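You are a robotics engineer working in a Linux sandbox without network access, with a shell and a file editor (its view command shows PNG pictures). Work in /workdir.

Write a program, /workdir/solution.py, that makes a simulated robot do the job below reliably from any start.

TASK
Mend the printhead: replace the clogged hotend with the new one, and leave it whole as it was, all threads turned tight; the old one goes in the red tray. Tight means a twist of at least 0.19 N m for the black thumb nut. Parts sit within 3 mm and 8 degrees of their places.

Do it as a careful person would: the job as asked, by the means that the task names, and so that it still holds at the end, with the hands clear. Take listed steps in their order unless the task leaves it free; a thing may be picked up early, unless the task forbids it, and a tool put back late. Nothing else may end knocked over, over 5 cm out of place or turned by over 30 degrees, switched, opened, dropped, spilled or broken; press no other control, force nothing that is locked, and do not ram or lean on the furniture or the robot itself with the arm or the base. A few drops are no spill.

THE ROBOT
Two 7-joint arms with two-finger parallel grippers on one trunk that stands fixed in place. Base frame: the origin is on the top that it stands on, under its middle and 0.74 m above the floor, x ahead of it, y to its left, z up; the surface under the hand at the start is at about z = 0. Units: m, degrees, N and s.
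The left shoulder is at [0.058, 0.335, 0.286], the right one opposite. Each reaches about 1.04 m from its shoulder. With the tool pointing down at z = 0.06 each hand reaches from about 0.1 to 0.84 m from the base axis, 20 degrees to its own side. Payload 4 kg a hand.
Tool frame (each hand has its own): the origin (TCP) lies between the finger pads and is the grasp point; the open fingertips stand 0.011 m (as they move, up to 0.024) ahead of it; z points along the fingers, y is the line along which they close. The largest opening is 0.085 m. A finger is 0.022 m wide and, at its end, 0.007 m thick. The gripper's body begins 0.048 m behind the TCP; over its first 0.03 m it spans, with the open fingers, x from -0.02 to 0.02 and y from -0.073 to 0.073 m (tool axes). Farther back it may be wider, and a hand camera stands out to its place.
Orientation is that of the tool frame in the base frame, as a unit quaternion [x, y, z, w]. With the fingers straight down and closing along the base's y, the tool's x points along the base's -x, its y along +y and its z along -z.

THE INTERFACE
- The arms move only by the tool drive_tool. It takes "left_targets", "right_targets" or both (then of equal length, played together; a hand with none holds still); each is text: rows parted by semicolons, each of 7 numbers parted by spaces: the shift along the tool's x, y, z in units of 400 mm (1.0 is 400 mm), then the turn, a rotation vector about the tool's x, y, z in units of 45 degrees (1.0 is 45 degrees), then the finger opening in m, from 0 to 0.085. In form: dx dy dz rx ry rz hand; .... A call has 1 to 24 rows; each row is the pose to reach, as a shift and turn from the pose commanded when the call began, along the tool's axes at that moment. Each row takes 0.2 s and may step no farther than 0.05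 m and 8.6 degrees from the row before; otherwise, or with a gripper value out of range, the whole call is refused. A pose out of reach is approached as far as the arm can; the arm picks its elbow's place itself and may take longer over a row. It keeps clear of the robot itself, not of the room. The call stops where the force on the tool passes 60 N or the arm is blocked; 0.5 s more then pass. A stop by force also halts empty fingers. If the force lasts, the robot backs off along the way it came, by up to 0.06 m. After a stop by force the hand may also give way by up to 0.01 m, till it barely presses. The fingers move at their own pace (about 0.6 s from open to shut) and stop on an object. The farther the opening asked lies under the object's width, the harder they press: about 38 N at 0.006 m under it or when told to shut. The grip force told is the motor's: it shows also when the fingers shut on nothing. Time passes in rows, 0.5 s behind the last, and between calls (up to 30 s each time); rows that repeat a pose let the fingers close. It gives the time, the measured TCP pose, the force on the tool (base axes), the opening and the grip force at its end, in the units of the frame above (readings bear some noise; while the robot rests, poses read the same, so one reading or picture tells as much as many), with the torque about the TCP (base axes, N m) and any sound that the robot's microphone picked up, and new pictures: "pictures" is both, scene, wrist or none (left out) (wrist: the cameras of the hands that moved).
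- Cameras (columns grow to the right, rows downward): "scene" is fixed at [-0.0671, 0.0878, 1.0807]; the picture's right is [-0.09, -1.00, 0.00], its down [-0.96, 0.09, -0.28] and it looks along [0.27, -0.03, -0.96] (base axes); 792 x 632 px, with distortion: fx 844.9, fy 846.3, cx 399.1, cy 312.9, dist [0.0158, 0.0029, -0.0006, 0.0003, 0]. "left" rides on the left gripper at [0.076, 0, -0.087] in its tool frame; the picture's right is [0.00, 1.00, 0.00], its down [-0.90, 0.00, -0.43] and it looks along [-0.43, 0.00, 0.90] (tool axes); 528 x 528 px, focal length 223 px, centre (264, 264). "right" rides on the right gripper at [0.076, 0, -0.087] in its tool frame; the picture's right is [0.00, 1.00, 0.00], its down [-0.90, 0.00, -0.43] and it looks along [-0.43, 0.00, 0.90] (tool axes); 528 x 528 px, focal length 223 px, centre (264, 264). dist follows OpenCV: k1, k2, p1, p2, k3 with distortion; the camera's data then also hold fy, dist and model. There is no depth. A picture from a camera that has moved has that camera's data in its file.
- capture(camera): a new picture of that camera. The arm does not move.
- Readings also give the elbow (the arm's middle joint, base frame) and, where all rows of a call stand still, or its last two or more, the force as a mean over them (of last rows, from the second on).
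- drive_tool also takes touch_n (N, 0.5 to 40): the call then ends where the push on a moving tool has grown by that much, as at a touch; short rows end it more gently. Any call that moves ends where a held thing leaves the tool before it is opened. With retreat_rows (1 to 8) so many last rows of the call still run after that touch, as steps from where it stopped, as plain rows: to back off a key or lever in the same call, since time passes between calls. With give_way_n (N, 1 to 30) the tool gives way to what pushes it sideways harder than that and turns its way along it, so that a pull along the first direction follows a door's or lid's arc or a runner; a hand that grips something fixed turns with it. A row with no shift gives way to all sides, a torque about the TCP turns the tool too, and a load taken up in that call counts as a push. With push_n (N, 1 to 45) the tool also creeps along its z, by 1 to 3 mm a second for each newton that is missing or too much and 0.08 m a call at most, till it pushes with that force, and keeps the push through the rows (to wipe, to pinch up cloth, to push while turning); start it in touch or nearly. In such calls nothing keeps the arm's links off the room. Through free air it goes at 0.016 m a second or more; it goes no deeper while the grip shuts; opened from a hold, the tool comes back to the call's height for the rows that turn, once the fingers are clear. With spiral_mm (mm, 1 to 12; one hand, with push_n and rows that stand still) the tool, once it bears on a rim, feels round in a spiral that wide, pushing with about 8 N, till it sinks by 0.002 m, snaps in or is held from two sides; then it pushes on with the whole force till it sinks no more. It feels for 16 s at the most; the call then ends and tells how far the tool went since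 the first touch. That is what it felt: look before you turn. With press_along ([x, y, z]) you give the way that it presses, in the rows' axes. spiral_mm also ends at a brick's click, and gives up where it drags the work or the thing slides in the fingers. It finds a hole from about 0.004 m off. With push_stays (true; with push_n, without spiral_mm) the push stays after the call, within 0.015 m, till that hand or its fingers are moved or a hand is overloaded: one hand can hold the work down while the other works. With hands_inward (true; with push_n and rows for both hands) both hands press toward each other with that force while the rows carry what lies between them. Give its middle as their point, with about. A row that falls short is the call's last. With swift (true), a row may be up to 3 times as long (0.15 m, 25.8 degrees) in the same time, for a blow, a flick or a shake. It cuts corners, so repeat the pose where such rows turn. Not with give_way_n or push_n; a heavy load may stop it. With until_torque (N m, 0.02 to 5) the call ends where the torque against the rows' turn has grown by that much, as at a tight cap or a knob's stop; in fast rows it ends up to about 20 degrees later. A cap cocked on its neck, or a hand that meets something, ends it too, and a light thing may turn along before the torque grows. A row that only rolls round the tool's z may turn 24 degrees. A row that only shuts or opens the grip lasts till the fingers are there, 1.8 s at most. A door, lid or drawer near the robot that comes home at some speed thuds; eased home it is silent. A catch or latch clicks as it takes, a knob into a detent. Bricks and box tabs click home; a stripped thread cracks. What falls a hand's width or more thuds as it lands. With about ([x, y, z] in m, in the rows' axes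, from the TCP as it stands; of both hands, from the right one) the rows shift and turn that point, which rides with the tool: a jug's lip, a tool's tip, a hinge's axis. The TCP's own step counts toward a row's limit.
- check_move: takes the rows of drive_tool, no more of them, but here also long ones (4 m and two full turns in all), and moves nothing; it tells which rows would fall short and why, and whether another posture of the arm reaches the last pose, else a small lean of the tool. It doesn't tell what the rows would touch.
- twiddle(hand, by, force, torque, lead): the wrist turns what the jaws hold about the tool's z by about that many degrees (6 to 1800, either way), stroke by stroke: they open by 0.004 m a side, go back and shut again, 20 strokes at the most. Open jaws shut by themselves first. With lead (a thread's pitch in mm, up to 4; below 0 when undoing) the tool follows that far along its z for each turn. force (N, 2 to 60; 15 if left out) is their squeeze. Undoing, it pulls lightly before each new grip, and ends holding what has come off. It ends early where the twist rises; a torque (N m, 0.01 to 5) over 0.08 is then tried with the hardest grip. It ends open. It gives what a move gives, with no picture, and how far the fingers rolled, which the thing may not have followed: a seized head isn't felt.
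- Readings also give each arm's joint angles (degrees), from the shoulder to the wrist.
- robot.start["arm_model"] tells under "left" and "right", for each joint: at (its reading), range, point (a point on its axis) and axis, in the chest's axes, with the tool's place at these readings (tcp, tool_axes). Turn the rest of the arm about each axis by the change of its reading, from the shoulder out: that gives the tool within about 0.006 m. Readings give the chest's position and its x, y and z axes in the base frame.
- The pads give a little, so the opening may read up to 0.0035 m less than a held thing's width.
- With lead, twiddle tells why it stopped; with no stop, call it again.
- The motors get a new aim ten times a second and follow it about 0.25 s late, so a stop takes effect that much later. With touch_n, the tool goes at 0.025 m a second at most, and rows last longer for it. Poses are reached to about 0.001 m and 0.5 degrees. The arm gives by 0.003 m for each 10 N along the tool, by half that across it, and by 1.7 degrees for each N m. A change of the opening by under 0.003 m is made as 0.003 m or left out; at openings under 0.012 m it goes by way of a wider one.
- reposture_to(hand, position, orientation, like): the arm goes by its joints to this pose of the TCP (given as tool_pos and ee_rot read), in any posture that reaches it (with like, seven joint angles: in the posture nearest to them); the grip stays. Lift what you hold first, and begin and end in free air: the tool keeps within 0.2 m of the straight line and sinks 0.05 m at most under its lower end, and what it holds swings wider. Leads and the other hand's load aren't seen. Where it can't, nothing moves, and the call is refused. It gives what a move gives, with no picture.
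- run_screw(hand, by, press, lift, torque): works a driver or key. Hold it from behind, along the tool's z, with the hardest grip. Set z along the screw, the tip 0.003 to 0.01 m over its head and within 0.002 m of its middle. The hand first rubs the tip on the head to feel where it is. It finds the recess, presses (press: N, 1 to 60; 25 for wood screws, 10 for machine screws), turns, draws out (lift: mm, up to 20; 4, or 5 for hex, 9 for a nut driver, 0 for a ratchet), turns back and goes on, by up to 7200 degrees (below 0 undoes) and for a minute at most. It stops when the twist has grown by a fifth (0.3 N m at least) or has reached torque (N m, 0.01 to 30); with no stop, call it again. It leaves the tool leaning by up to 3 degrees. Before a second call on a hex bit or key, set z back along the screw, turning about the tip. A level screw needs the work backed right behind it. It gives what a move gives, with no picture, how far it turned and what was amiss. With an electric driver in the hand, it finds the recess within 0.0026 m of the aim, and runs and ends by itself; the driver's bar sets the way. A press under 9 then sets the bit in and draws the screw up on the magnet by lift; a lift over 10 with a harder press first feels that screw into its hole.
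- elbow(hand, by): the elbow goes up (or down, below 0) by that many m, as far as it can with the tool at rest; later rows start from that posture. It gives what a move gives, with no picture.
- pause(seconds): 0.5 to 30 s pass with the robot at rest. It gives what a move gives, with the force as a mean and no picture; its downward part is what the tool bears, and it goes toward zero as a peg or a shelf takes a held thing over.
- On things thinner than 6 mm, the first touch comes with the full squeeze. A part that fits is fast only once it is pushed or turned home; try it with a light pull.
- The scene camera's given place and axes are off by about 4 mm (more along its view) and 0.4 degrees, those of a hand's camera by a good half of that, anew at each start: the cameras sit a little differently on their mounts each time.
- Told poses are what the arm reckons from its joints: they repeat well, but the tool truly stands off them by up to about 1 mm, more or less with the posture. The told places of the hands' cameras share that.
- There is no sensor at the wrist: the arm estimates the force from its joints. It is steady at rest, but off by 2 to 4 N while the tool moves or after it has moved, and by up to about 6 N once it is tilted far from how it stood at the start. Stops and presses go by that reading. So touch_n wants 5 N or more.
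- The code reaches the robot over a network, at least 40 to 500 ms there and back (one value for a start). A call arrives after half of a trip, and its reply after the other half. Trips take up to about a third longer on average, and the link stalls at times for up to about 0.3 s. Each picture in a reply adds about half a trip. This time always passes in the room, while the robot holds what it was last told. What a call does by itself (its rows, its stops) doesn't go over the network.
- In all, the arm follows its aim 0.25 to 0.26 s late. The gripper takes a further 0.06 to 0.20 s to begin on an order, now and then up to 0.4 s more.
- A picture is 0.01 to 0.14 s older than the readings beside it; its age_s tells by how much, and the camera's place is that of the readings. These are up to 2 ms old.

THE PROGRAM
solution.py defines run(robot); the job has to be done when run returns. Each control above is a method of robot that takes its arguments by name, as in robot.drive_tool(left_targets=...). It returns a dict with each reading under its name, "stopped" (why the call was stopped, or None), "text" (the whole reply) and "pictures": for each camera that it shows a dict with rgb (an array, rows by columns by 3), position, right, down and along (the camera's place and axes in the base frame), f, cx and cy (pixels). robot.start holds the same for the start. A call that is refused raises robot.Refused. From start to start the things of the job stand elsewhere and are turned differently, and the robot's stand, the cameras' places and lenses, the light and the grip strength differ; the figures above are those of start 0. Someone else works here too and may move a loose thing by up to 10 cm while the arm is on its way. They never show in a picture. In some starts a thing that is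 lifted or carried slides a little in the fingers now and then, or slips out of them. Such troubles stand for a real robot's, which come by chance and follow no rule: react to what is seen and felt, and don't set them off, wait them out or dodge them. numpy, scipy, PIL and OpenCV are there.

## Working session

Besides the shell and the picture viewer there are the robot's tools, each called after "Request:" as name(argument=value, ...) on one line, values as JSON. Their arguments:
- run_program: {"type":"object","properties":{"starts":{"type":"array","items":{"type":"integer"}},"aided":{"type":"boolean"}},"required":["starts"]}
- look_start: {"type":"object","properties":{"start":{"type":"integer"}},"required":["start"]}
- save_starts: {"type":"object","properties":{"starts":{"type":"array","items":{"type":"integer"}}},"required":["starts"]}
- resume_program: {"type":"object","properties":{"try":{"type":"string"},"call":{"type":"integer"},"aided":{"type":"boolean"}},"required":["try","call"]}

Start 0 reads:
t: 0.0
left_tool_pos: [0.4061, 0.6086, 0.3435]
left_ee_rot: [0.0, 1.0, 0.0, 0.0]
left_ft_force: [0.0, 0.0, 0.0]
left_wrist_torque: [0.0, 0.0, 0.0]
left_grip_width: 0.0853
left_grasp_force: 0.1
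left_joint angles: [-19.1, 19.0, 29.1, 78.5, -9.2, 84.8, -132.4]
left_elbow: [0.191, 0.3819, 0.683]
right_tool_pos: [0.3695, 0.0687, 0.3748]
right_ee_rot: [0.0, 1.0, 0.001, 0.0]
right_ft_force: [0.0, 0.0, 0.0]
right_wrist_torque: [0.0, 0.0, 0.0]
right_grip_width: 0.0853
right_grasp_force: 0.0
right_joint angles: [52.2, 27.0, 0.4, 58.7, -0.2, 94.3, 128.1]
right_elbow: [0.1811, -0.1822, 0.6612]
chest position: [0.0001, 0.0002, 0.2859]
chest axes: [[1.0, 0.0, 0.0], [0.0, 1.0, 0.0], [0.0, 0.0, 1.0]]
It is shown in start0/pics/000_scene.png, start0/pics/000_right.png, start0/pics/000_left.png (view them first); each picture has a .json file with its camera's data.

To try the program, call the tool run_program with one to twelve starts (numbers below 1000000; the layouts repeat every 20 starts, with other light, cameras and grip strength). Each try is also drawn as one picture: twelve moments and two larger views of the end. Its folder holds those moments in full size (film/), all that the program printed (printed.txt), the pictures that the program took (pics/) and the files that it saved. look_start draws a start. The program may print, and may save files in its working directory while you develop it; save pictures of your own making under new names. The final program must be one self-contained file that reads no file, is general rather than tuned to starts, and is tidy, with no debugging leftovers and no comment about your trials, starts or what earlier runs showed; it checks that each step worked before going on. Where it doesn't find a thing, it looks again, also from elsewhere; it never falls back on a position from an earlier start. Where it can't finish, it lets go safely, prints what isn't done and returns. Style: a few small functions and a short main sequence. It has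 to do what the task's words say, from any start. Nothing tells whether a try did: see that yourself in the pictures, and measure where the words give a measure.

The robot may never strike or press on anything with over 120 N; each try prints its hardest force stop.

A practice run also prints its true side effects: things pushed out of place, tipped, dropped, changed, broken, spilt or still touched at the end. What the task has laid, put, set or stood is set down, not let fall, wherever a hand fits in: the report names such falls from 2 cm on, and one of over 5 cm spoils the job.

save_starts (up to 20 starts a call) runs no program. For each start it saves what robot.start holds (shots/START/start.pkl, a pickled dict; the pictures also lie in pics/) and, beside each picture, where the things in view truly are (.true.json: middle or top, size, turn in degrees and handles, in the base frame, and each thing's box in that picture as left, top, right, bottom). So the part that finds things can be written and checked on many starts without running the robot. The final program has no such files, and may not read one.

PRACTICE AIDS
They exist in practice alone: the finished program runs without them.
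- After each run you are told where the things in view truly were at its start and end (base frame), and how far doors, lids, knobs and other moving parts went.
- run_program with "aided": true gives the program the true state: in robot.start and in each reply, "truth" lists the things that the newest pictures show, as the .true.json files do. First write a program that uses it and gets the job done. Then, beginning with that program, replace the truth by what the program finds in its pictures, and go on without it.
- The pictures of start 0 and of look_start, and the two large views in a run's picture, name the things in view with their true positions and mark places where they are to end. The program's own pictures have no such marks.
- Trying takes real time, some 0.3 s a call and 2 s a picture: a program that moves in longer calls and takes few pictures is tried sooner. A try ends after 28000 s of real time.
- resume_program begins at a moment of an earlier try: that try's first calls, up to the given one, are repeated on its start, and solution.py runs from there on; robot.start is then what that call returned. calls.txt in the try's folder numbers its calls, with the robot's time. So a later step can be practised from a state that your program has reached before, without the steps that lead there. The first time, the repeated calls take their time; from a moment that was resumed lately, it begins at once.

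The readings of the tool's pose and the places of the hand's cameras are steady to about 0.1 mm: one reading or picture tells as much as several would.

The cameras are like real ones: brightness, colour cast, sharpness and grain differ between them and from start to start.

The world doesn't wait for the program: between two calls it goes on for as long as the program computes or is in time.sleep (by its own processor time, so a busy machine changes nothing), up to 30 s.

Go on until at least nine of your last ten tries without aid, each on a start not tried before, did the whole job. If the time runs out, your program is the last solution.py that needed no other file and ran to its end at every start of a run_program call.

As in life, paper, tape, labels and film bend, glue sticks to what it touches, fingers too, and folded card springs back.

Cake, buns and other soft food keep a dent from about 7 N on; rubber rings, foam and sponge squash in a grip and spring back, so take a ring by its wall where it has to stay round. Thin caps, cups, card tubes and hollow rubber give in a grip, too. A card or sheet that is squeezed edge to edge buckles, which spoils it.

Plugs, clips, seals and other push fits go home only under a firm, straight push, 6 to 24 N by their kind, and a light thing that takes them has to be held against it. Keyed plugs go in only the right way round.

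```bash
cd /workdir; ls -laR . | head -50; cat start0/pics/*.json; nproc; python3 -c "import cv2, scipy, numpy; print(cv2.__version__, scipy.__version__, numpy.__version__)"
```

```text
.:
total 16
drwxr-xr-x  4 agent agent 4096 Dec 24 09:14 .
drwxr-xr-x 22 root  root  4096 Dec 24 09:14 ..
drwxr-xr-x  2 agent agent 4096 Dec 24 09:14 pics
drwxr-xr-x  3 agent agent 4096 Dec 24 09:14 start0

./pics:
total 8
drwxr-xr-x 2 agent agent 4096 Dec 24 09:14 .
drwxr-xr-x 4 agent agent 4096 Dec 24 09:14 ..

./start0:
total 12
drwxr-xr-x 3 agent agent 4096 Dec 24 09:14 .
drwxr-xr-x 4 agent agent 4096 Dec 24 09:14 ..
drwxr-xr-x 2 agent agent 4096 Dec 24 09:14 pics

./start0/pics:
total 1288
drwxr-xr-x 2 agent agent   4096 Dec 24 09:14 .
drwxr-xr-x 3 agent agent   4096 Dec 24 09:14 ..
-rw-r--r-- 1 agent agent    196 Jan  1  1970 000_left.json
-rw-r--r-- 1 agent agent 287843 Jan  1  1970 000_left.png
-rw-r--r-- 1 agent agent    195 Jan  1  1970 000_right.json
-rw-r--r-- 1 agent agent 385324 Jan  1  1970 000_right.png
-rw-r--r-- 1 agent agent    277 Jan  1  1970 000_scene.json
-rw-r--r-- 1 agent agent 615937 Jan  1  1970 000_scene.png
{"position": [0.3312, 0.6092, 0.4305], "right": [0.0008, 1.0, -0.0007], "down": [0.9016, -0.0004, 0.4327], "along": [0.4327, -0.001, -0.9016], "f": 222.7, "cx": 264.0, "cy": 264.0, "age_s": 0.032}{"position": [0.293, 0.0681, 0.4624], "right": [0.0015, 1.0, 0.0005], "down": [0.9017, -0.0016, 0.4325], "along": [0.4325, -0.0002, -0.9017], "f": 222.7, "cx": 264.0, "cy": 264.0, "age_s": 0.017}{"position": [-0.0671, 0.0878, 1.0807], "right": [-0.092, -0.9958, 0.0], "down": [-0.9572, 0.0885, -0.2755], "along": [0.2743, -0.0254, -0.9613], "f": 844.9, "cx": 399.1, "cy": 312.9, "fy": 846.3, "dist": [0.0158, 0.0029, -0.0006, 0.0003, 0], "model": "radial", "age_s": 0.078}2
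4.12.0 1.16.1 2.3.5
```

View /workdir/start0/pics/000_scene.png

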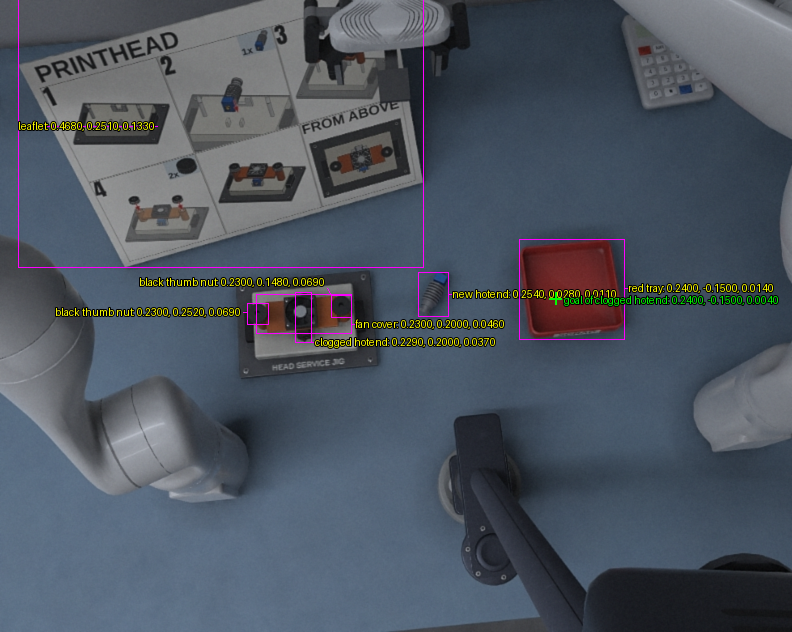

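View /workdir/start0/pics/000_right.png

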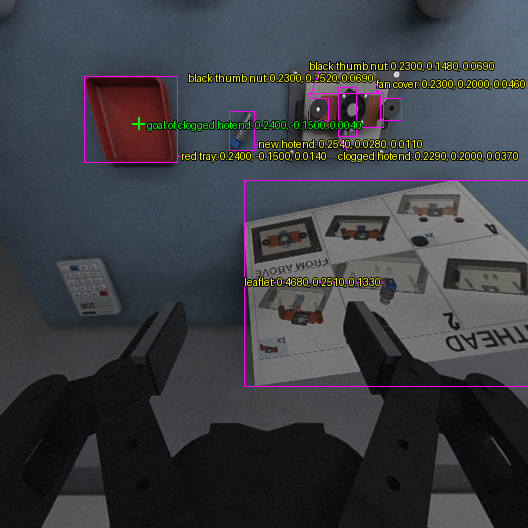

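View /workdir/start0/pics/000_left.png

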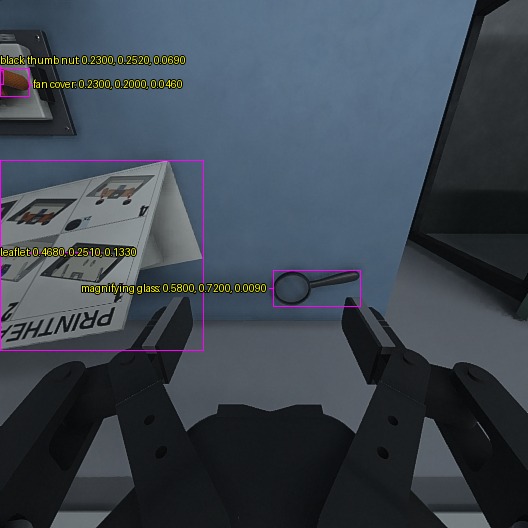

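Request:
save_starts(starts=[0,1,2,3,4,5,6,7,8,9,10,11,12,13,14,15,16,17,18,19])

```text
shots/0: start.pkl, pics/000_scene.true.json, pics/000_right.true.json, pics/000_left.true.json
shots/1: start.pkl, pics/000_scene.true.json, pics/000_right.true.json, pics/000_left.true.json
shots/2: start.pkl, pics/000_scene.true.json, pics/000_right.true.json, pics/000_left.true.json
shots/3: start.pkl, pics/000_scene.true.json, pics/000_right.true.json, pics/000_left.true.json
shots/4: start.pkl, pics/000_scene.true.json, pics/000_right.true.json, pics/000_left.true.json
shots/5: start.pkl, pics/000_scene.true.json, pics/000_right.true.json, pics/000_left.true.json
shots/6: start.pkl, pics/000_scene.true.json, pics/000_right.true.json, pics/000_left.true.json
shots/7: start.pkl, pics/000_scene.true.json, pics/000_right.true.json, pics/000_left.true.json
shots/8: start.pkl, pics/000_scene.true.json, pics/000_right.true.json, pics/000_left.true.json
shots/9: start.pkl, pics/000_scene.true.json, pics/000_right.true.json, pics/000_left.true.json
shots/10: start.pkl, pics/000_scene.true.json, pics/000_right.true.json, pics/000_left.true.json
shots/11: start.pkl, pics/000_scene.true.json, pics/000_right.true.json, pics/000_left.true.json
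shots/12: start.pkl, pics/000_scene.true.json, pics/000_right.true.json, pics/000_left.true.json
shots/13: start.pkl, pics/000_scene.true.json, pics/000_right.true.json, pics/000_left.true.json
shots/14: start.pkl, pics/000_scene.true.json, pics/000_right.true.json, pics/000_left.true.json
shots/15: start.pkl, pics/000_scene.true.json, pics/000_right.true.json, pics/000_left.true.json
shots/16: start.pkl, pics/000_scene.true.json, pics/000_right.true.json, pics/000_left.true.json
shots/17: start.pkl, pics/000_scene.true.json, pics/000_right.true.json, pics/000_left.true.json
shots/18: start.pkl, pics/000_scene.true.json, pics/000_right.true.json, pics/000_left.true.json
shots/19: start.pkl, pics/000_scene.true.json, pics/000_right.true.json, pics/000_left.true.json
```

```bash
cd /workdir; ls -R shots | head -30; cat shots/0/pics/*scene*.true.json
```

```text
shots:
0
1
10
11
12
13
14
15
16
17
18
19
2
3
4
5
6
7
8
9

shots/0:
pics
start.pkl

shots/0/pics:
000_left.json
000_left.png
000_left.true.json
{"time_s": 0.0, "things": [{"name": "new hotend", "centre": [0.254, 0.028, 0.011], "size": [0.022, 0.064, 0.022], "yaw": 58.0, "tilt": 0, "foot_top_z": [0.0, 0.022], "box": [418, 272, 448, 316]}, {"name": "fan cover", "centre": [0.23, 0.2, 0.046], "size": [0.122, 0.04, 0.04], "yaw": -90.0, "tilt": 0, "foot_top_z": [0.026, 0.066], "box": [256, 294, 351, 333]}, {"name": "black thumb nut", "centre": [0.23, 0.252, 0.069], "size": [0.025, 0.025, 0.014], "yaw": -90.0, "tilt": 0, "foot_top_z": [0.062, 0.076], "box": [247, 303, 268, 324]}, {"name": "black thumb nut", "centre": [0.23, 0.148, 0.069], "size": [0.025, 0.025, 0.014], "yaw": -90.0, "tilt": 0, "foot_top_z": [0.062, 0.076], "box": [331, 295, 351, 317]}, {"name": "clogged hotend", "centre": [0.229, 0.2, 0.037], "size": [0.022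, 0.064, 0.022], "yaw": -90.0, "tilt": 0, "foot_top_z": [0.026, 0.048], "box": [295, 292, 311, 342]}, {"name": "head scrap", "top": [0.24, -0.15, 0.004], "size": [0.114, 0.114], "yaw": -90.0}, {"name": "leaflet", "centre": [0.468, 0.251, 0.133], "size": [0.42, 0.193, 0.265], "yaw": -79.0, "tilt": 0, "foot_top_z": [0.0, 0.265], "box": [18, -10, 423, 267]}, {"name": "magnifying glass", "centre": [0.58, 0.72, 0.009], "size": [0.19, 0.083, 0.018], "yaw": -75.0, "tilt": 0, "foot_top_z": [0.0, 0.018], "handles": [[0.568, 0.766, 0.009]]}, {"name": "red tray", "centre": [0.24, -0.15, 0.014], "size": [0.12, 0.12, 0.028], "yaw": -90.0, "tilt": 0, "foot_top_z": [0.0, 0.028], "box": [519, 239, 624, 339]}]}
```

```bash
cd /workdir; cat > show_truth.py <<'E'
import json,pickle
for s in range(20):
    th={}
    for c in ['scene','left','right']:
        d=json.load(open(f'shots/{s}/pics/000_{c}.true.json'))
        for t in d['things']:
            th[(t['name'],tuple(t.get('centre',t.get('top'))))]=t
    st=pickle.load(open(f'shots/{s}/start.pkl','rb'))
    print('==',s,st['left_tool_pos'],st['left_ee_rot'],st['right_tool_pos'],st['right_ee_rot'],st['chest position'], st['pictures']['scene']['position'])
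    for k,t in sorted(th.items()):
        print('   ',t['name'],k[1],t['size'],t['yaw'],t.get('tilt'))
E
python3 show_truth.py; python3 -c "
import pickle
st=pickle.load(open('shots/0/start.pkl','rb'))
for k,v in st.items():
    if k!='pictures': print(k,v)
print({k:v for k,v in st['pictures']['scene'].items() if k!='rgb'})
"
```

```text
== 0 [0.4061, 0.6086, 0.3435] [0.0, 1.0, 0.0, 0.0] [0.3695, 0.0687, 0.3748] [0.0, 1.0, 0.001, 0.0] [0.0001, 0.0002, 0.2859] [-0.0671  0.0878  1.0807]
    black thumb nut (0.23, 0.148, 0.069) [0.025, 0.025, 0.014] -90.0 0
    black thumb nut (0.23, 0.252, 0.069) [0.025, 0.025, 0.014] -90.0 0
    clogged hotend (0.229, 0.2, 0.037) [0.022, 0.064, 0.022] -90.0 0
    fan cover (0.23, 0.2, 0.046) [0.122, 0.04, 0.04] -90.0 0
    head scrap (0.24, -0.15, 0.004) [0.114, 0.114] -90.0 None
    leaflet (0.468, 0.251, 0.133) [0.42, 0.193, 0.265] -79.0 0
    magnifying glass (0.58, 0.72, 0.009) [0.19, 0.083, 0.018] -75.0 0
    new hotend (0.254, 0.028, 0.011) [0.022, 0.064, 0.022] 58.0 0
    red tray (0.24, -0.15, 0.014) [0.12, 0.12, 0.028] -90.0 0
== 1 [0.4435, 0.1237, 0.2997] [0.0, 1.0, 0.001, 0.0] [0.4895, -0.4016, 0.309] [0.0, 1.0, 0.0, 0.0] [-0.0001, -0.0, 0.2859] [-0.1995 -0.2562  0.7087]
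    black thumb nut (0.197, -0.013, 0.069) [0.025, 0.025, 0.014] -45.0 0
    black thumb nut (0.27, -0.086, 0.069) [0.025, 0.025, 0.014] -45.0 0
    clogged hotend (0.233, -0.05, 0.037) [0.022, 0.064, 0.022] -45.0 0
    fan cover (0.233, -0.05, 0.046) [0.122, 0.04, 0.04] -45.0 0
    head scrap (0.404, -0.139, 0.004) [0.114, 0.114] -137.0 None
    leaflet (0.478, 0.088, 0.133) [0.42, 0.193, 0.265] -34.0 0
    new hotend (0.339, -0.045, 0.011) [0.022, 0.064, 0.022] 34.0 0
    red tray (0.404, -0.139, 0.014) [0.12, 0.12, 0.028] -137.0 0
== 2 [0.385, 0.4377, 0.3089] [0.001, 1.0, 0.0, 0.001] [0.3738, 0.0409, 0.3311] [0.0, 1.0, 0.002, -0.001] [0.0001, 0.0, 0.2858] [ 0.0033 -0.3598  0.8606]
    black thumb nut (0.23, 0.148, 0.069) [0.025, 0.025, 0.014] -90.0 0
    black thumb nut (0.23, 0.252, 0.069) [0.025, 0.025, 0.014] -90.0 0
    clogged hotend (0.229, 0.2, 0.037) [0.022, 0.064, 0.022] -90.0 0
    fan cover (0.23, 0.2, 0.046) [0.122, 0.04, 0.04] -90.0 0
    head scrap (0.24, -0.15, 0.004) [0.114, 0.114] -90.0 None
    leaflet (0.444, 0.338, 0.133) [0.42, 0.193, 0.265] -83.0 0
    magnifying glass (0.58, 0.72, 0.009) [0.19, 0.083, 0.018] -75.0 0
    new hotend (0.297, -0.015, 0.011) [0.022, 0.064, 0.022] -58.0 0
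    red tray (0.24, -0.15, 0.014) [0.12, 0.12, 0.028] -90.0 0
== 3 [0.46, -0.0102, 0.3747] [-0.001, 1.0, 0.0, -0.001] [0.4178, -0.3483, 0.312] [0.001, 1.0, 0.0, 0.001] [-0.0, -0.0001, 0.2858] [ 0.0607 -0.328   0.9516]
    black thumb nut (0.197, -0.013, 0.069) [0.025, 0.025, 0.014] -45.0 0
    black thumb nut (0.27, -0.086, 0.069) [0.025, 0.025, 0.014] -45.0 0
    clogged hotend (0.233, -0.05, 0.037) [0.022, 0.064, 0.022] -45.0 0
    fan cover (0.233, -0.05, 0.046) [0.122, 0.04, 0.04] -45.0 0
    head scrap (0.488, -0.29, 0.004) [0.114, 0.114] -45.0 None
    leaflet (0.464, 0.085, 0.133) [0.42, 0.193, 0.265] -57.0 0
    new hotend (0.405, -0.187, 0.011) [0.022, 0.064, 0.022] -145.0 0
    red tray (0.488, -0.29, 0.014) [0.12, 0.12, 0.028] -45.0 0
== 4 [0.3974, 0.4841, 0.3196] [-0.001, 1.0, 0.0, 0.0] [0.3763, -0.0139, 0.3493] [0.0, 1.0, 0.0, 0.001] [0.0001, 0.0, 0.2858] [-0.3573  0.3534  0.74  ]
    black thumb nut (0.338, 0.154, 0.069) [0.025, 0.025, 0.014] -135.0 0
    black thumb nut (0.411, 0.228, 0.069) [0.025, 0.025, 0.014] -135.0 0
    clogged hotend (0.374, 0.192, 0.037) [0.022, 0.064, 0.022] -135.0 0
    fan cover (0.375, 0.191, 0.046) [0.122, 0.04, 0.04] -135.0 0
    head scrap (0.134, -0.064, 0.004) [0.114, 0.114] -135.0 None
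    leaflet (0.488, 0.015, 0.133) [0.42, 0.193, 0.265] -152.0 0
    new hotend (0.154, 0.136, 0.011) [0.022, 0.064, 0.022] -154.0 0
    red tray (0.134, -0.064, 0.014) [0.12, 0.12, 0.028] -135.0 0
== 5 [0.4503, 0.4548, 0.3635] [0.0, 1.0, 0.001, 0.001] [0.3758, 0.0175, 0.2927] [0.0, 1.0, 0.0, 0.0] [0.0003, 0.0001, 0.2858] [0.3871 0.9116 0.6184]
    black thumb nut (0.338, 0.154, 0.069) [0.025, 0.025, 0.014] -135.0 0
    black thumb nut (0.412, 0.228, 0.069) [0.025, 0.025, 0.014] -135.0 0
    clogged hotend (0.374, 0.192, 0.037) [0.022, 0.064, 0.022] -135.0 0
    fan cover (0.375, 0.191, 0.046) [0.122, 0.04, 0.04] -135.0 0
    head scrap (0.148, 0.062, 0.004) [0.114, 0.114] -94.0 None
    leaflet (0.602, 0.011, 0.133) [0.42, 0.193, 0.265] -142.0 0
    new hotend (0.295, 0.039, 0.011) [0.022, 0.064, 0.022] 127.0 0
    red tray (0.148, 0.062, 0.014) [0.12, 0.12, 0.028] -94.0 0
== 6 [0.44, 0.5155, 0.3245] [0.0, 1.0, 0.0, 0.0] [0.3768, 0.0092, 0.3434] [0.002, 1.0, 0.001, 0.002] [-0.0001, 0.0001, 0.2858] [-0.0828 -0.36    0.8212]
    black thumb nut (0.28, 0.198, 0.069) [0.025, 0.025, 0.014] -90.0 0
    black thumb nut (0.28, 0.302, 0.069) [0.025, 0.025, 0.014] -90.0 0
    clogged hotend (0.279, 0.25, 0.037) [0.022, 0.064, 0.022] -90.0 0
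    fan cover (0.28, 0.25, 0.046) [0.122, 0.04, 0.04] -90.0 0
    head scrap (0.29, -0.1, 0.004) [0.114, 0.114] -90.0 None
    leaflet (0.52, 0.186, 0.133) [0.42, 0.193, 0.265] -92.0 0
    magnifying glass (0.63, 0.77, 0.009) [0.19, 0.083, 0.018] -75.0 0
    new hotend (0.228, 0.422, 0.011) [0.022, 0.064, 0.022] 108.0 0
    red tray (0.29, -0.1, 0.014) [0.12, 0.12, 0.028] -90.0 0
== 7 [0.46, 0.4259, 0.3659] [0.0, 1.0, 0.0, 0.0] [0.3757, 0.0049, 0.3725] [0.0, 1.0, 0.001, 0.0] [0.0001, 0.0001, 0.2857] [0.0933 0.7416 0.7645]
    black thumb nut (0.28, 0.148, 0.069) [0.025, 0.025, 0.014] -90.0 0
    black thumb nut (0.28, 0.252, 0.069) [0.025, 0.025, 0.014] -90.0 0
    clogged hotend (0.279, 0.2, 0.037) [0.022, 0.064, 0.022] -90.0 0
    fan cover (0.28, 0.2, 0.046) [0.122, 0.04, 0.04] -90.0 0
    head scrap (0.29, -0.15, 0.004) [0.114, 0.114] -90.0 None
    leaflet (0.563, 0.173, 0.133) [0.42, 0.193, 0.265] -92.0 0
    new hotend (0.328, -0.021, 0.011) [0.022, 0.064, 0.022] -11.0 0
    red tray (0.29, -0.15, 0.014) [0.12, 0.12, 0.028] -90.0 0
== 8 [0.4233, 0.5307, 0.3298] [0.0, 1.0, 0.0, 0.0] [0.375, -0.0282, 0.334] [0.0, 1.0, 0.0, 0.0] [0.0001, -0.0001, 0.2858] [-0.0951 -0.2954  0.8813]
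    black thumb nut (0.28, 0.148, 0.069) [0.025, 0.025, 0.014] -90.0 0
    black thumb nut (0.28, 0.252, 0.069) [0.025, 0.025, 0.014] -90.0 0
    clogged hotend (0.279, 0.2, 0.037) [0.022, 0.064, 0.022] -90.0 0
    fan cover (0.28, 0.2, 0.046) [0.122, 0.04, 0.04] -90.0 0
    head scrap (0.29, -0.15, 0.004) [0.114, 0.114] -90.0 None
    leaflet (0.52, 0.278, 0.133) [0.42, 0.193, 0.265] -86.0 0
    magnifying glass (0.63, 0.72, 0.009) [0.19, 0.083, 0.018] -75.0 0
    new hotend (0.277, 0.017, 0.011) [0.022, 0.064, 0.022] -10.0 0
    red tray (0.29, -0.15, 0.014) [0.12, 0.12, 0.028] -90.0 0
== 9 [0.3701, 0.2738, 0.3192] [-0.001, 1.0, 0.0, 0.0] [0.4517, -0.083, 0.3093] [0.0, 1.0, 0.0, 0.0] [-0.0, -0.0001, 0.2857] [-0.2149  0.1942  0.7957]
    black thumb nut (0.267, 0.083, 0.069) [0.025, 0.025, 0.014] -135.0 0
    black thumb nut (0.341, 0.157, 0.069) [0.025, 0.025, 0.014] -135.0 0
    clogged hotend (0.303, 0.121, 0.037) [0.022, 0.064, 0.022] -135.0 0
    fan cover (0.304, 0.12, 0.046) [0.122, 0.04, 0.04] -135.0 0
    head scrap (0.209, -0.05, 0.004) [0.114, 0.114] 43.0 None
    leaflet (0.59, 0.038, 0.133) [0.42, 0.193, 0.265] -141.0 0
    new hotend (0.36, 0.035, 0.011) [0.022, 0.064, 0.022] -8.0 0
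    red tray (0.209, -0.05, 0.014) [0.12, 0.12, 0.028] 43.0 0
== 10 [0.3419, 0.5062, 0.3722] [-0.001, 1.0, -0.001, 0.0] [0.3746, 0.0344, 0.2676] [-0.001, 1.0, 0.0, 0.0] [0.0, -0.0002, 0.2859] [-0.5869  0.2867  1.0031]
    black thumb nut (0.338, 0.154, 0.069) [0.025, 0.025, 0.014] -135.0 0
    black thumb nut (0.411, 0.228, 0.069) [0.025, 0.025, 0.014] -135.0 0
    clogged hotend (0.374, 0.192, 0.037) [0.022, 0.064, 0.022] -135.0 0
    fan cover (0.375, 0.191, 0.046) [0.122, 0.04, 0.04] -135.0 0
    head scrap (0.171, 0.067, 0.004) [0.114, 0.114] -51.0 None
    leaflet (0.542, 0.054, 0.133) [0.42, 0.193, 0.265] -142.0 0
    new hotend (0.219, 0.205, 0.011) [0.022, 0.064, 0.022] -81.0 0
    red tray (0.171, 0.067, 0.014) [0.12, 0.12, 0.028] -51.0 0
== 11 [0.4067, 0.5755, 0.353] [-0.001, 1.0, 0.0, 0.0] [0.3749, 0.0311, 0.3428] [0.0, 1.0, 0.0, 0.0] [0.0001, -0.0002, 0.2859] [-0.0315  0.0117  1.0704]
    black thumb nut (0.23, 0.148, 0.069) [0.025, 0.025, 0.014] -90.0 0
    black thumb nut (0.23, 0.252, 0.069) [0.025, 0.025, 0.014] -90.0 0
    clogged hotend (0.229, 0.2, 0.037) [0.022, 0.064, 0.022] -90.0 0
    fan cover (0.23, 0.2, 0.046) [0.122, 0.04, 0.04] -90.0 0
    head scrap (0.24, -0.15, 0.004) [0.114, 0.114] -90.0 None
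    leaflet (0.489, 0.108, 0.133) [0.42, 0.193, 0.265] -75.0 0
    magnifying glass (0.58, 0.72, 0.009) [0.19, 0.083, 0.018] -75.0 0
    new hotend (0.212, -0.028, 0.011) [0.022, 0.064, 0.022] -47.0 0
    red tray (0.24, -0.15, 0.014) [0.12, 0.12, 0.028] -90.0 0
== 12 [0.4537, 0.5179, 0.3528] [0.0, 1.0, -0.002, 0.0] [0.3757, 0.008, 0.3739] [-0.001, 1.0, 0.001, 0.0] [-0.0001, -0.0, 0.2859] [ 0.2347 -0.7253  0.4419]
    black thumb nut (0.23, 0.148, 0.069) [0.025, 0.025, 0.014] -90.0 0
    black thumb nut (0.23, 0.252, 0.069) [0.025, 0.025, 0.014] -90.0 0
    clogged hotend (0.229, 0.2, 0.037) [0.022, 0.064, 0.022] -90.0 0
    fan cover (0.23, 0.2, 0.046) [0.122, 0.04, 0.04] -90.0 0
    head scrap (0.24, -0.15, 0.004) [0.114, 0.114] -90.0 None
    leaflet (0.484, 0.144, 0.133) [0.42, 0.193, 0.265] -75.0 0
    magnifying glass (0.58, 0.72, 0.009) [0.19, 0.083, 0.018] -75.0 0
    new hotend (0.228, -0.008, 0.011) [0.022, 0.064, 0.022] -177.0 0
    red tray (0.24, -0.15, 0.014) [0.12, 0.12, 0.028] -90.0 0
== 13 [0.4606, 0.2894, 0.3467] [-0.001, 1.0, 0.0, 0.001] [0.4455, -0.1144, 0.3131] [0.0, 1.0, 0.0, 0.0] [0.0, -0.0001, 0.2859] [0.3713 0.7191 0.6346]
    black thumb nut (0.232, 0.048, 0.069) [0.025, 0.025, 0.014] -135.0 0
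    black thumb nut (0.305, 0.122, 0.069) [0.025, 0.025, 0.014] -135.0 0
    clogged hotend (0.268, 0.086, 0.037) [0.022, 0.064, 0.022] -135.0 0
    fan cover (0.269, 0.085, 0.046) [0.122, 0.04, 0.04] -135.0 0
    head scrap (0.2, -0.069, 0.004) [0.114, 0.114] 51.0 None
    leaflet (0.521, -0.037, 0.133) [0.42, 0.193, 0.265] -138.0 0
    new hotend (0.424, 0.084, 0.011) [0.022, 0.064, 0.022] -51.0 0
    red tray (0.2, -0.069, 0.014) [0.12, 0.12, 0.028] 51.0 0
== 14 [0.4091, 0.4739, 0.3019] [0.001, 1.0, 0.0, -0.001] [0.376, -0.0164, 0.3089] [0.0, 1.0, 0.0, 0.0] [0.0, -0.0002, 0.2858] [-0.2959 -0.3463  0.7429]
    black thumb nut (0.28, 0.148, 0.069) [0.025, 0.025, 0.014] -90.0 0
    black thumb nut (0.28, 0.252, 0.069) [0.025, 0.025, 0.014] -90.0 0
    clogged hotend (0.279, 0.2, 0.037) [0.022, 0.064, 0.022] -90.0 0
    fan cover (0.28, 0.2, 0.046) [0.122, 0.04, 0.04] -90.0 0
    head scrap (0.29, -0.15, 0.004) [0.114, 0.114] -90.0 None
    leaflet (0.5, 0.094, 0.133) [0.42, 0.193, 0.265] -99.0 0
    magnifying glass (0.63, 0.72, 0.009) [0.19, 0.083, 0.018] -75.0 0
    new hotend (0.189, -0.043, 0.011) [0.022, 0.064, 0.022] -85.0 0
    red tray (0.29, -0.15, 0.014) [0.12, 0.12, 0.028] -90.0 0
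== 15 [0.3794, 0.2609, 0.3503] [-0.001, 1.0, 0.0, 0.001] [0.4535, -0.0744, 0.2872] [-0.001, 1.0, 0.0, 0.0] [-0.0002, 0.0002, 0.2859] [-0.4536 -0.1536  1.1163]
    black thumb nut (0.267, 0.083, 0.069) [0.025, 0.025, 0.014] -135.0 0
    black thumb nut (0.341, 0.157, 0.069) [0.025, 0.025, 0.014] -135.0 0
    clogged hotend (0.303, 0.121, 0.037) [0.022, 0.064, 0.022] -135.0 0
    fan cover (0.304, 0.12, 0.046) [0.122, 0.04, 0.04] -135.0 0
    head scrap (0.064, -0.134, 0.004) [0.114, 0.114] -135.0 None
    leaflet (0.494, -0.005, 0.133) [0.42, 0.193, 0.265] -129.0 0
    new hotend (0.178, -0.035, 0.011) [0.022, 0.064, 0.022] -133.0 0
== 16 [0.3773, 0.5013, 0.3344] [-0.001, 1.0, 0.001, 0.001] [0.3741, 0.0418, 0.2725] [0.0, 1.0, 0.0, 0.0] [-0.0, 0.0, 0.2859] [-0.0632  0.1197  0.991 ]
    black thumb nut (0.28, 0.198, 0.069) [0.025, 0.025, 0.014] -90.0 0
    black thumb nut (0.28, 0.302, 0.069) [0.025, 0.025, 0.014] -90.0 0
    clogged hotend (0.279, 0.25, 0.037) [0.022, 0.064, 0.022] -90.0 0
    fan cover (0.28, 0.25, 0.046) [0.122, 0.04, 0.04] -90.0 0
    head scrap (0.29, -0.1, 0.004) [0.114, 0.114] -90.0 None
    leaflet (0.517, 0.131, 0.133) [0.42, 0.193, 0.265] -77.0 0
    new hotend (0.212, 0.049, 0.011) [0.022, 0.064, 0.022] -133.0 0
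    red tray (0.29, -0.1, 0.014) [0.12, 0.12, 0.028] -90.0 0
== 17 [0.543, -0.0049, 0.2828] [0.001, 1.0, 0.0, 0.0] [0.3816, -0.5374, 0.3084] [0.001, 1.0, 0.0, 0.0] [0.0, 0.0001, 0.2859] [-0.6348 -0.0095  0.9262]
    black thumb nut (0.197, -0.083, 0.069) [0.025, 0.025, 0.014] -45.0 0
    black thumb nut (0.27, -0.157, 0.069) [0.025, 0.025, 0.014] -45.0 0
    clogged hotend (0.233, -0.121, 0.037) [0.022, 0.064, 0.022] -45.0 0
    fan cover (0.233, -0.12, 0.046) [0.122, 0.04, 0.04] -45.0 0
    head scrap (0.34, -0.31, 0.004) [0.114, 0.114] -84.0 None
    leaflet (0.397, 0.07, 0.133) [0.42, 0.193, 0.265] -54.0 0
    new hotend (0.181, -0.263, 0.011) [0.022, 0.064, 0.022] 136.0 0
    red tray (0.34, -0.31, 0.014) [0.12, 0.12, 0.028] -84.0 0
== 18 [0.4563, 0.0606, 0.3749] [-0.001, 1.0, 0.0, 0.0] [0.4327, -0.4534, 0.3431] [-0.001, 1.0, 0.0, 0.0] [0.0, 0.0002, 0.2859] [-0.3777 -0.1616  0.6529]
    black thumb nut (0.197, -0.013, 0.069) [0.025, 0.025, 0.014] -45.0 0
    black thumb nut (0.27, -0.086, 0.069) [0.025, 0.025, 0.014] -45.0 0
    clogged hotend (0.233, -0.05, 0.037) [0.022, 0.064, 0.022] -45.0 0
    fan cover (0.233, -0.049, 0.046) [0.122, 0.04, 0.04] -45.0 0
    head scrap (0.427, -0.211, 0.004) [0.114, 0.114] -155.0 None
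    leaflet (0.44, 0.071, 0.133) [0.42, 0.193, 0.265] -40.0 0
    new hotend (0.227, -0.239, 0.011) [0.022, 0.064, 0.022] -80.0 0
    red tray (0.427, -0.211, 0.014) [0.12, 0.12, 0.028] -155.0 0
== 19 [0.3546, 0.4941, 0.3597] [0.0, 1.0, -0.001, -0.002] [0.3706, 0.0635, 0.2897] [0.001, 1.0, 0.0, -0.001] [0.0002, -0.0, 0.2859] [-0.1213 -0.3706  0.8172]
    black thumb nut (0.23, 0.148, 0.069) [0.025, 0.025, 0.014] -90.0 0
    black thumb nut (0.23, 0.252, 0.069) [0.025, 0.025, 0.014] -90.0 0
    clogged hotend (0.229, 0.2, 0.037) [0.022, 0.064, 0.022] -90.0 0
    fan cover (0.23, 0.2, 0.046) [0.122, 0.04, 0.04] -90.0 0
    head scrap (0.238, -0.099, 0.004) [0.114, 0.114] 10.0 None
    leaflet (0.536, 0.258, 0.133) [0.42, 0.193, 0.265] -84.0 0
    new hotend (0.111, 0.0, 0.011) [0.022, 0.064, 0.022] 154.0 0
    red tray (0.238, -0.099, 0.014) [0.12, 0.12, 0.028] 10.0 0
stopped None
text t: 0.0
left_tool_pos: [0.4061, 0.6086, 0.3435]
left_ee_rot: [0.0, 1.0, 0.0, 0.0]
left_ft_force: [0.0, 0.0, 0.0]
left_wrist_torque: [0.0, 0.0, 0.0]
left_grip_width: 0.0853
left_grasp_force: 0.1
left_joint angles: [-19.1, 19.0, 29.1, 78.5, -9.2, 84.8, -132.4]
left_elbow: [0.191, 0.3819, 0.683]
right_tool_pos: [0.3695, 0.0687, 0.3748]
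right_ee_rot: [0.0, 1.0, 0.001, 0.0]
right_ft_force: [0.0, 0.0, 0.0]
right_wrist_torque: [0.0, 0.0, 0.0]
right_grip_width: 0.0853
right_grasp_force: 0.0
right_joint angles: [52.2, 27.0, 0.4, 58.7, -0.2, 94.3, 128.1]
right_elbow: [0.1811, -0.1822, 0.6612]
chest position: [0.0001, 0.0002, 0.2859]
chest axes: [[1.0, 0.0, 0.0], [0.0, 1.0, 0.0], [0.0, 0.0, 1.0]]
t 0.0
left_tool_pos [0.4061, 0.6086, 0.3435]
left_ee_rot [0.0, 1.0, 0.0, 0.0]
left_ft_force [0.0, 0.0, 0.0]
left_wrist_torque [0.0, 0.0, 0.0]
left_grip_width 0.0853
left_grasp_force 0.1
left_joint angles [-19.1, 19.0, 29.1, 78.5, -9.2, 84.8, -132.4]
left_elbow [0.191, 0.3819, 0.683]
right_tool_pos [0.3695, 0.0687, 0.3748]
right_ee_rot [0.0, 1.0, 0.001, 0.0]
right_ft_force [0.0, 0.0, 0.0]
right_wrist_torque [0.0, 0.0, 0.0]
right_grip_width 0.0853
right_grasp_force 0.0
right_joint angles [52.2, 27.0, 0.4, 58.7, -0.2, 94.3, 128.1]
right_elbow [0.1811, -0.1822, 0.6612]
chest position [0.0001, 0.0002, 0.2859]
chest axes [[1.0, 0.0, 0.0], [0.0, 1.0, 0.0], [0.0, 0.0, 1.0]]
arm_model {'left': {'at': [-19.06, 19.04, 29.11, 78.49, -9.17, 84.78, -132.36], 'range': [[-175.0, 175.0], [-126.0, 126.0], [-175.0, 175.0], [2.0, 145.0], [-175.0, 175.0], [-117.0, 117.0], [-175.0, 175.0]], 'point': [[0.06, 0.33, -0.1283], [0.0582, 0.3351, 0.0], [0.121, 0.3635, 0.1989], [0.1905, 0.3816, 0.3968], [0.3349, 0.5308, 0.3768], [0.4061, 0.6086, 0.3672], [0.4063, 0.6085, 0.1998]], 'axis': [[0.0, 0.0, -1.0], [-0.3266, 0.9452, 0.0], [0.3084, 0.1066, 0.9453], [-0.72, 0.6756, 0.1587], [0.6707, 0.7361, -0.0907], [-0.7392, 0.6735, 0.0], [0.0002, 0.0002, -1.0]], 'slides': [False, False, False, False, False, False, False], 'tcp': [0.4063, 0.6086, 0.0577], 'tool_axes': [[-1.0, -0.0003, -0.0002], [-0.0003, 1.0, 0.0002], [0.0002, 0.0002, -1.0]]}, 'right': {'at':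 [52.22, 26.99, 0.42, 58.69, -0.24, 94.25, 128.13], 'range': [[-175.0, 175.0], [-126.0, 126.0], [-175.0, 175.0], [2.0, 145.0], [-175.0, 175.0], [-117.0, 117.0], [-175.0, 175.0]], 'point': [[0.06, -0.33, -0.1283], [0.0642, -0.3333, 0.0], [0.1278, -0.2617, 0.1875], [0.1813, -0.1823, 0.3749], [0.3046, -0.0149, 0.3906], [0.3697, 0.0683, 0.3986], [0.3696, 0.0686, 0.2311]], 'axis': [[0.0, 0.0, 1.0], [-0.7903, 0.6127, 0.0], [-0.2781, -0.3587, -0.8911], [-0.7863, 0.6178, -0.0033], [-0.6158, -0.7843, -0.0753], [-0.7865, 0.6175, 0.0008], [-0.0001, -0.0014, 1.0]], 'slides': [False, False, False, False, False, False, False], 'tcp': [0.3696, 0.0688, 0.0891], 'tool_axes': [[-1.0, 0.0002, -0.0001], [0.0002, 1.0, 0.0014], [0.0001, 0.0014, -1.0]]}}
{'position': array([-0.0671,  0.0878,  1.0807]), 'right': array([-0.092 , -0.9958,  0.    ]), 'down': array([-0.9572,  0.0885, -0.2755]), 'along': array([ 0.2743, -0.0254, -0.9613]), 'f': 844.9, 'cx': 399.1, 'cy': 312.9, 'fy': 846.3, 'dist': array([ 0.0158,  0.0029, -0.0006,  0.0003,  0.    ]), 'model': 'radial', 'age_s': 0.078}
```

```bash
cd /workdir; mkdir -p v; python3 -c "
import cv2,numpy as np
for k in range(0,20,6):
    ims=[cv2.imread(f'shots/{s%20}/pics/000_scene.png') for s in range(k,k+6)]
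    ims=[cv2.resize(i,(660,527)) for i in ims]
    cv2.imwrite(f'v/m{k}.png',np.vstack([np.hstack(ims[:3]),np.hstack(ims[3:])]))
"
```

```text
(no output)
```

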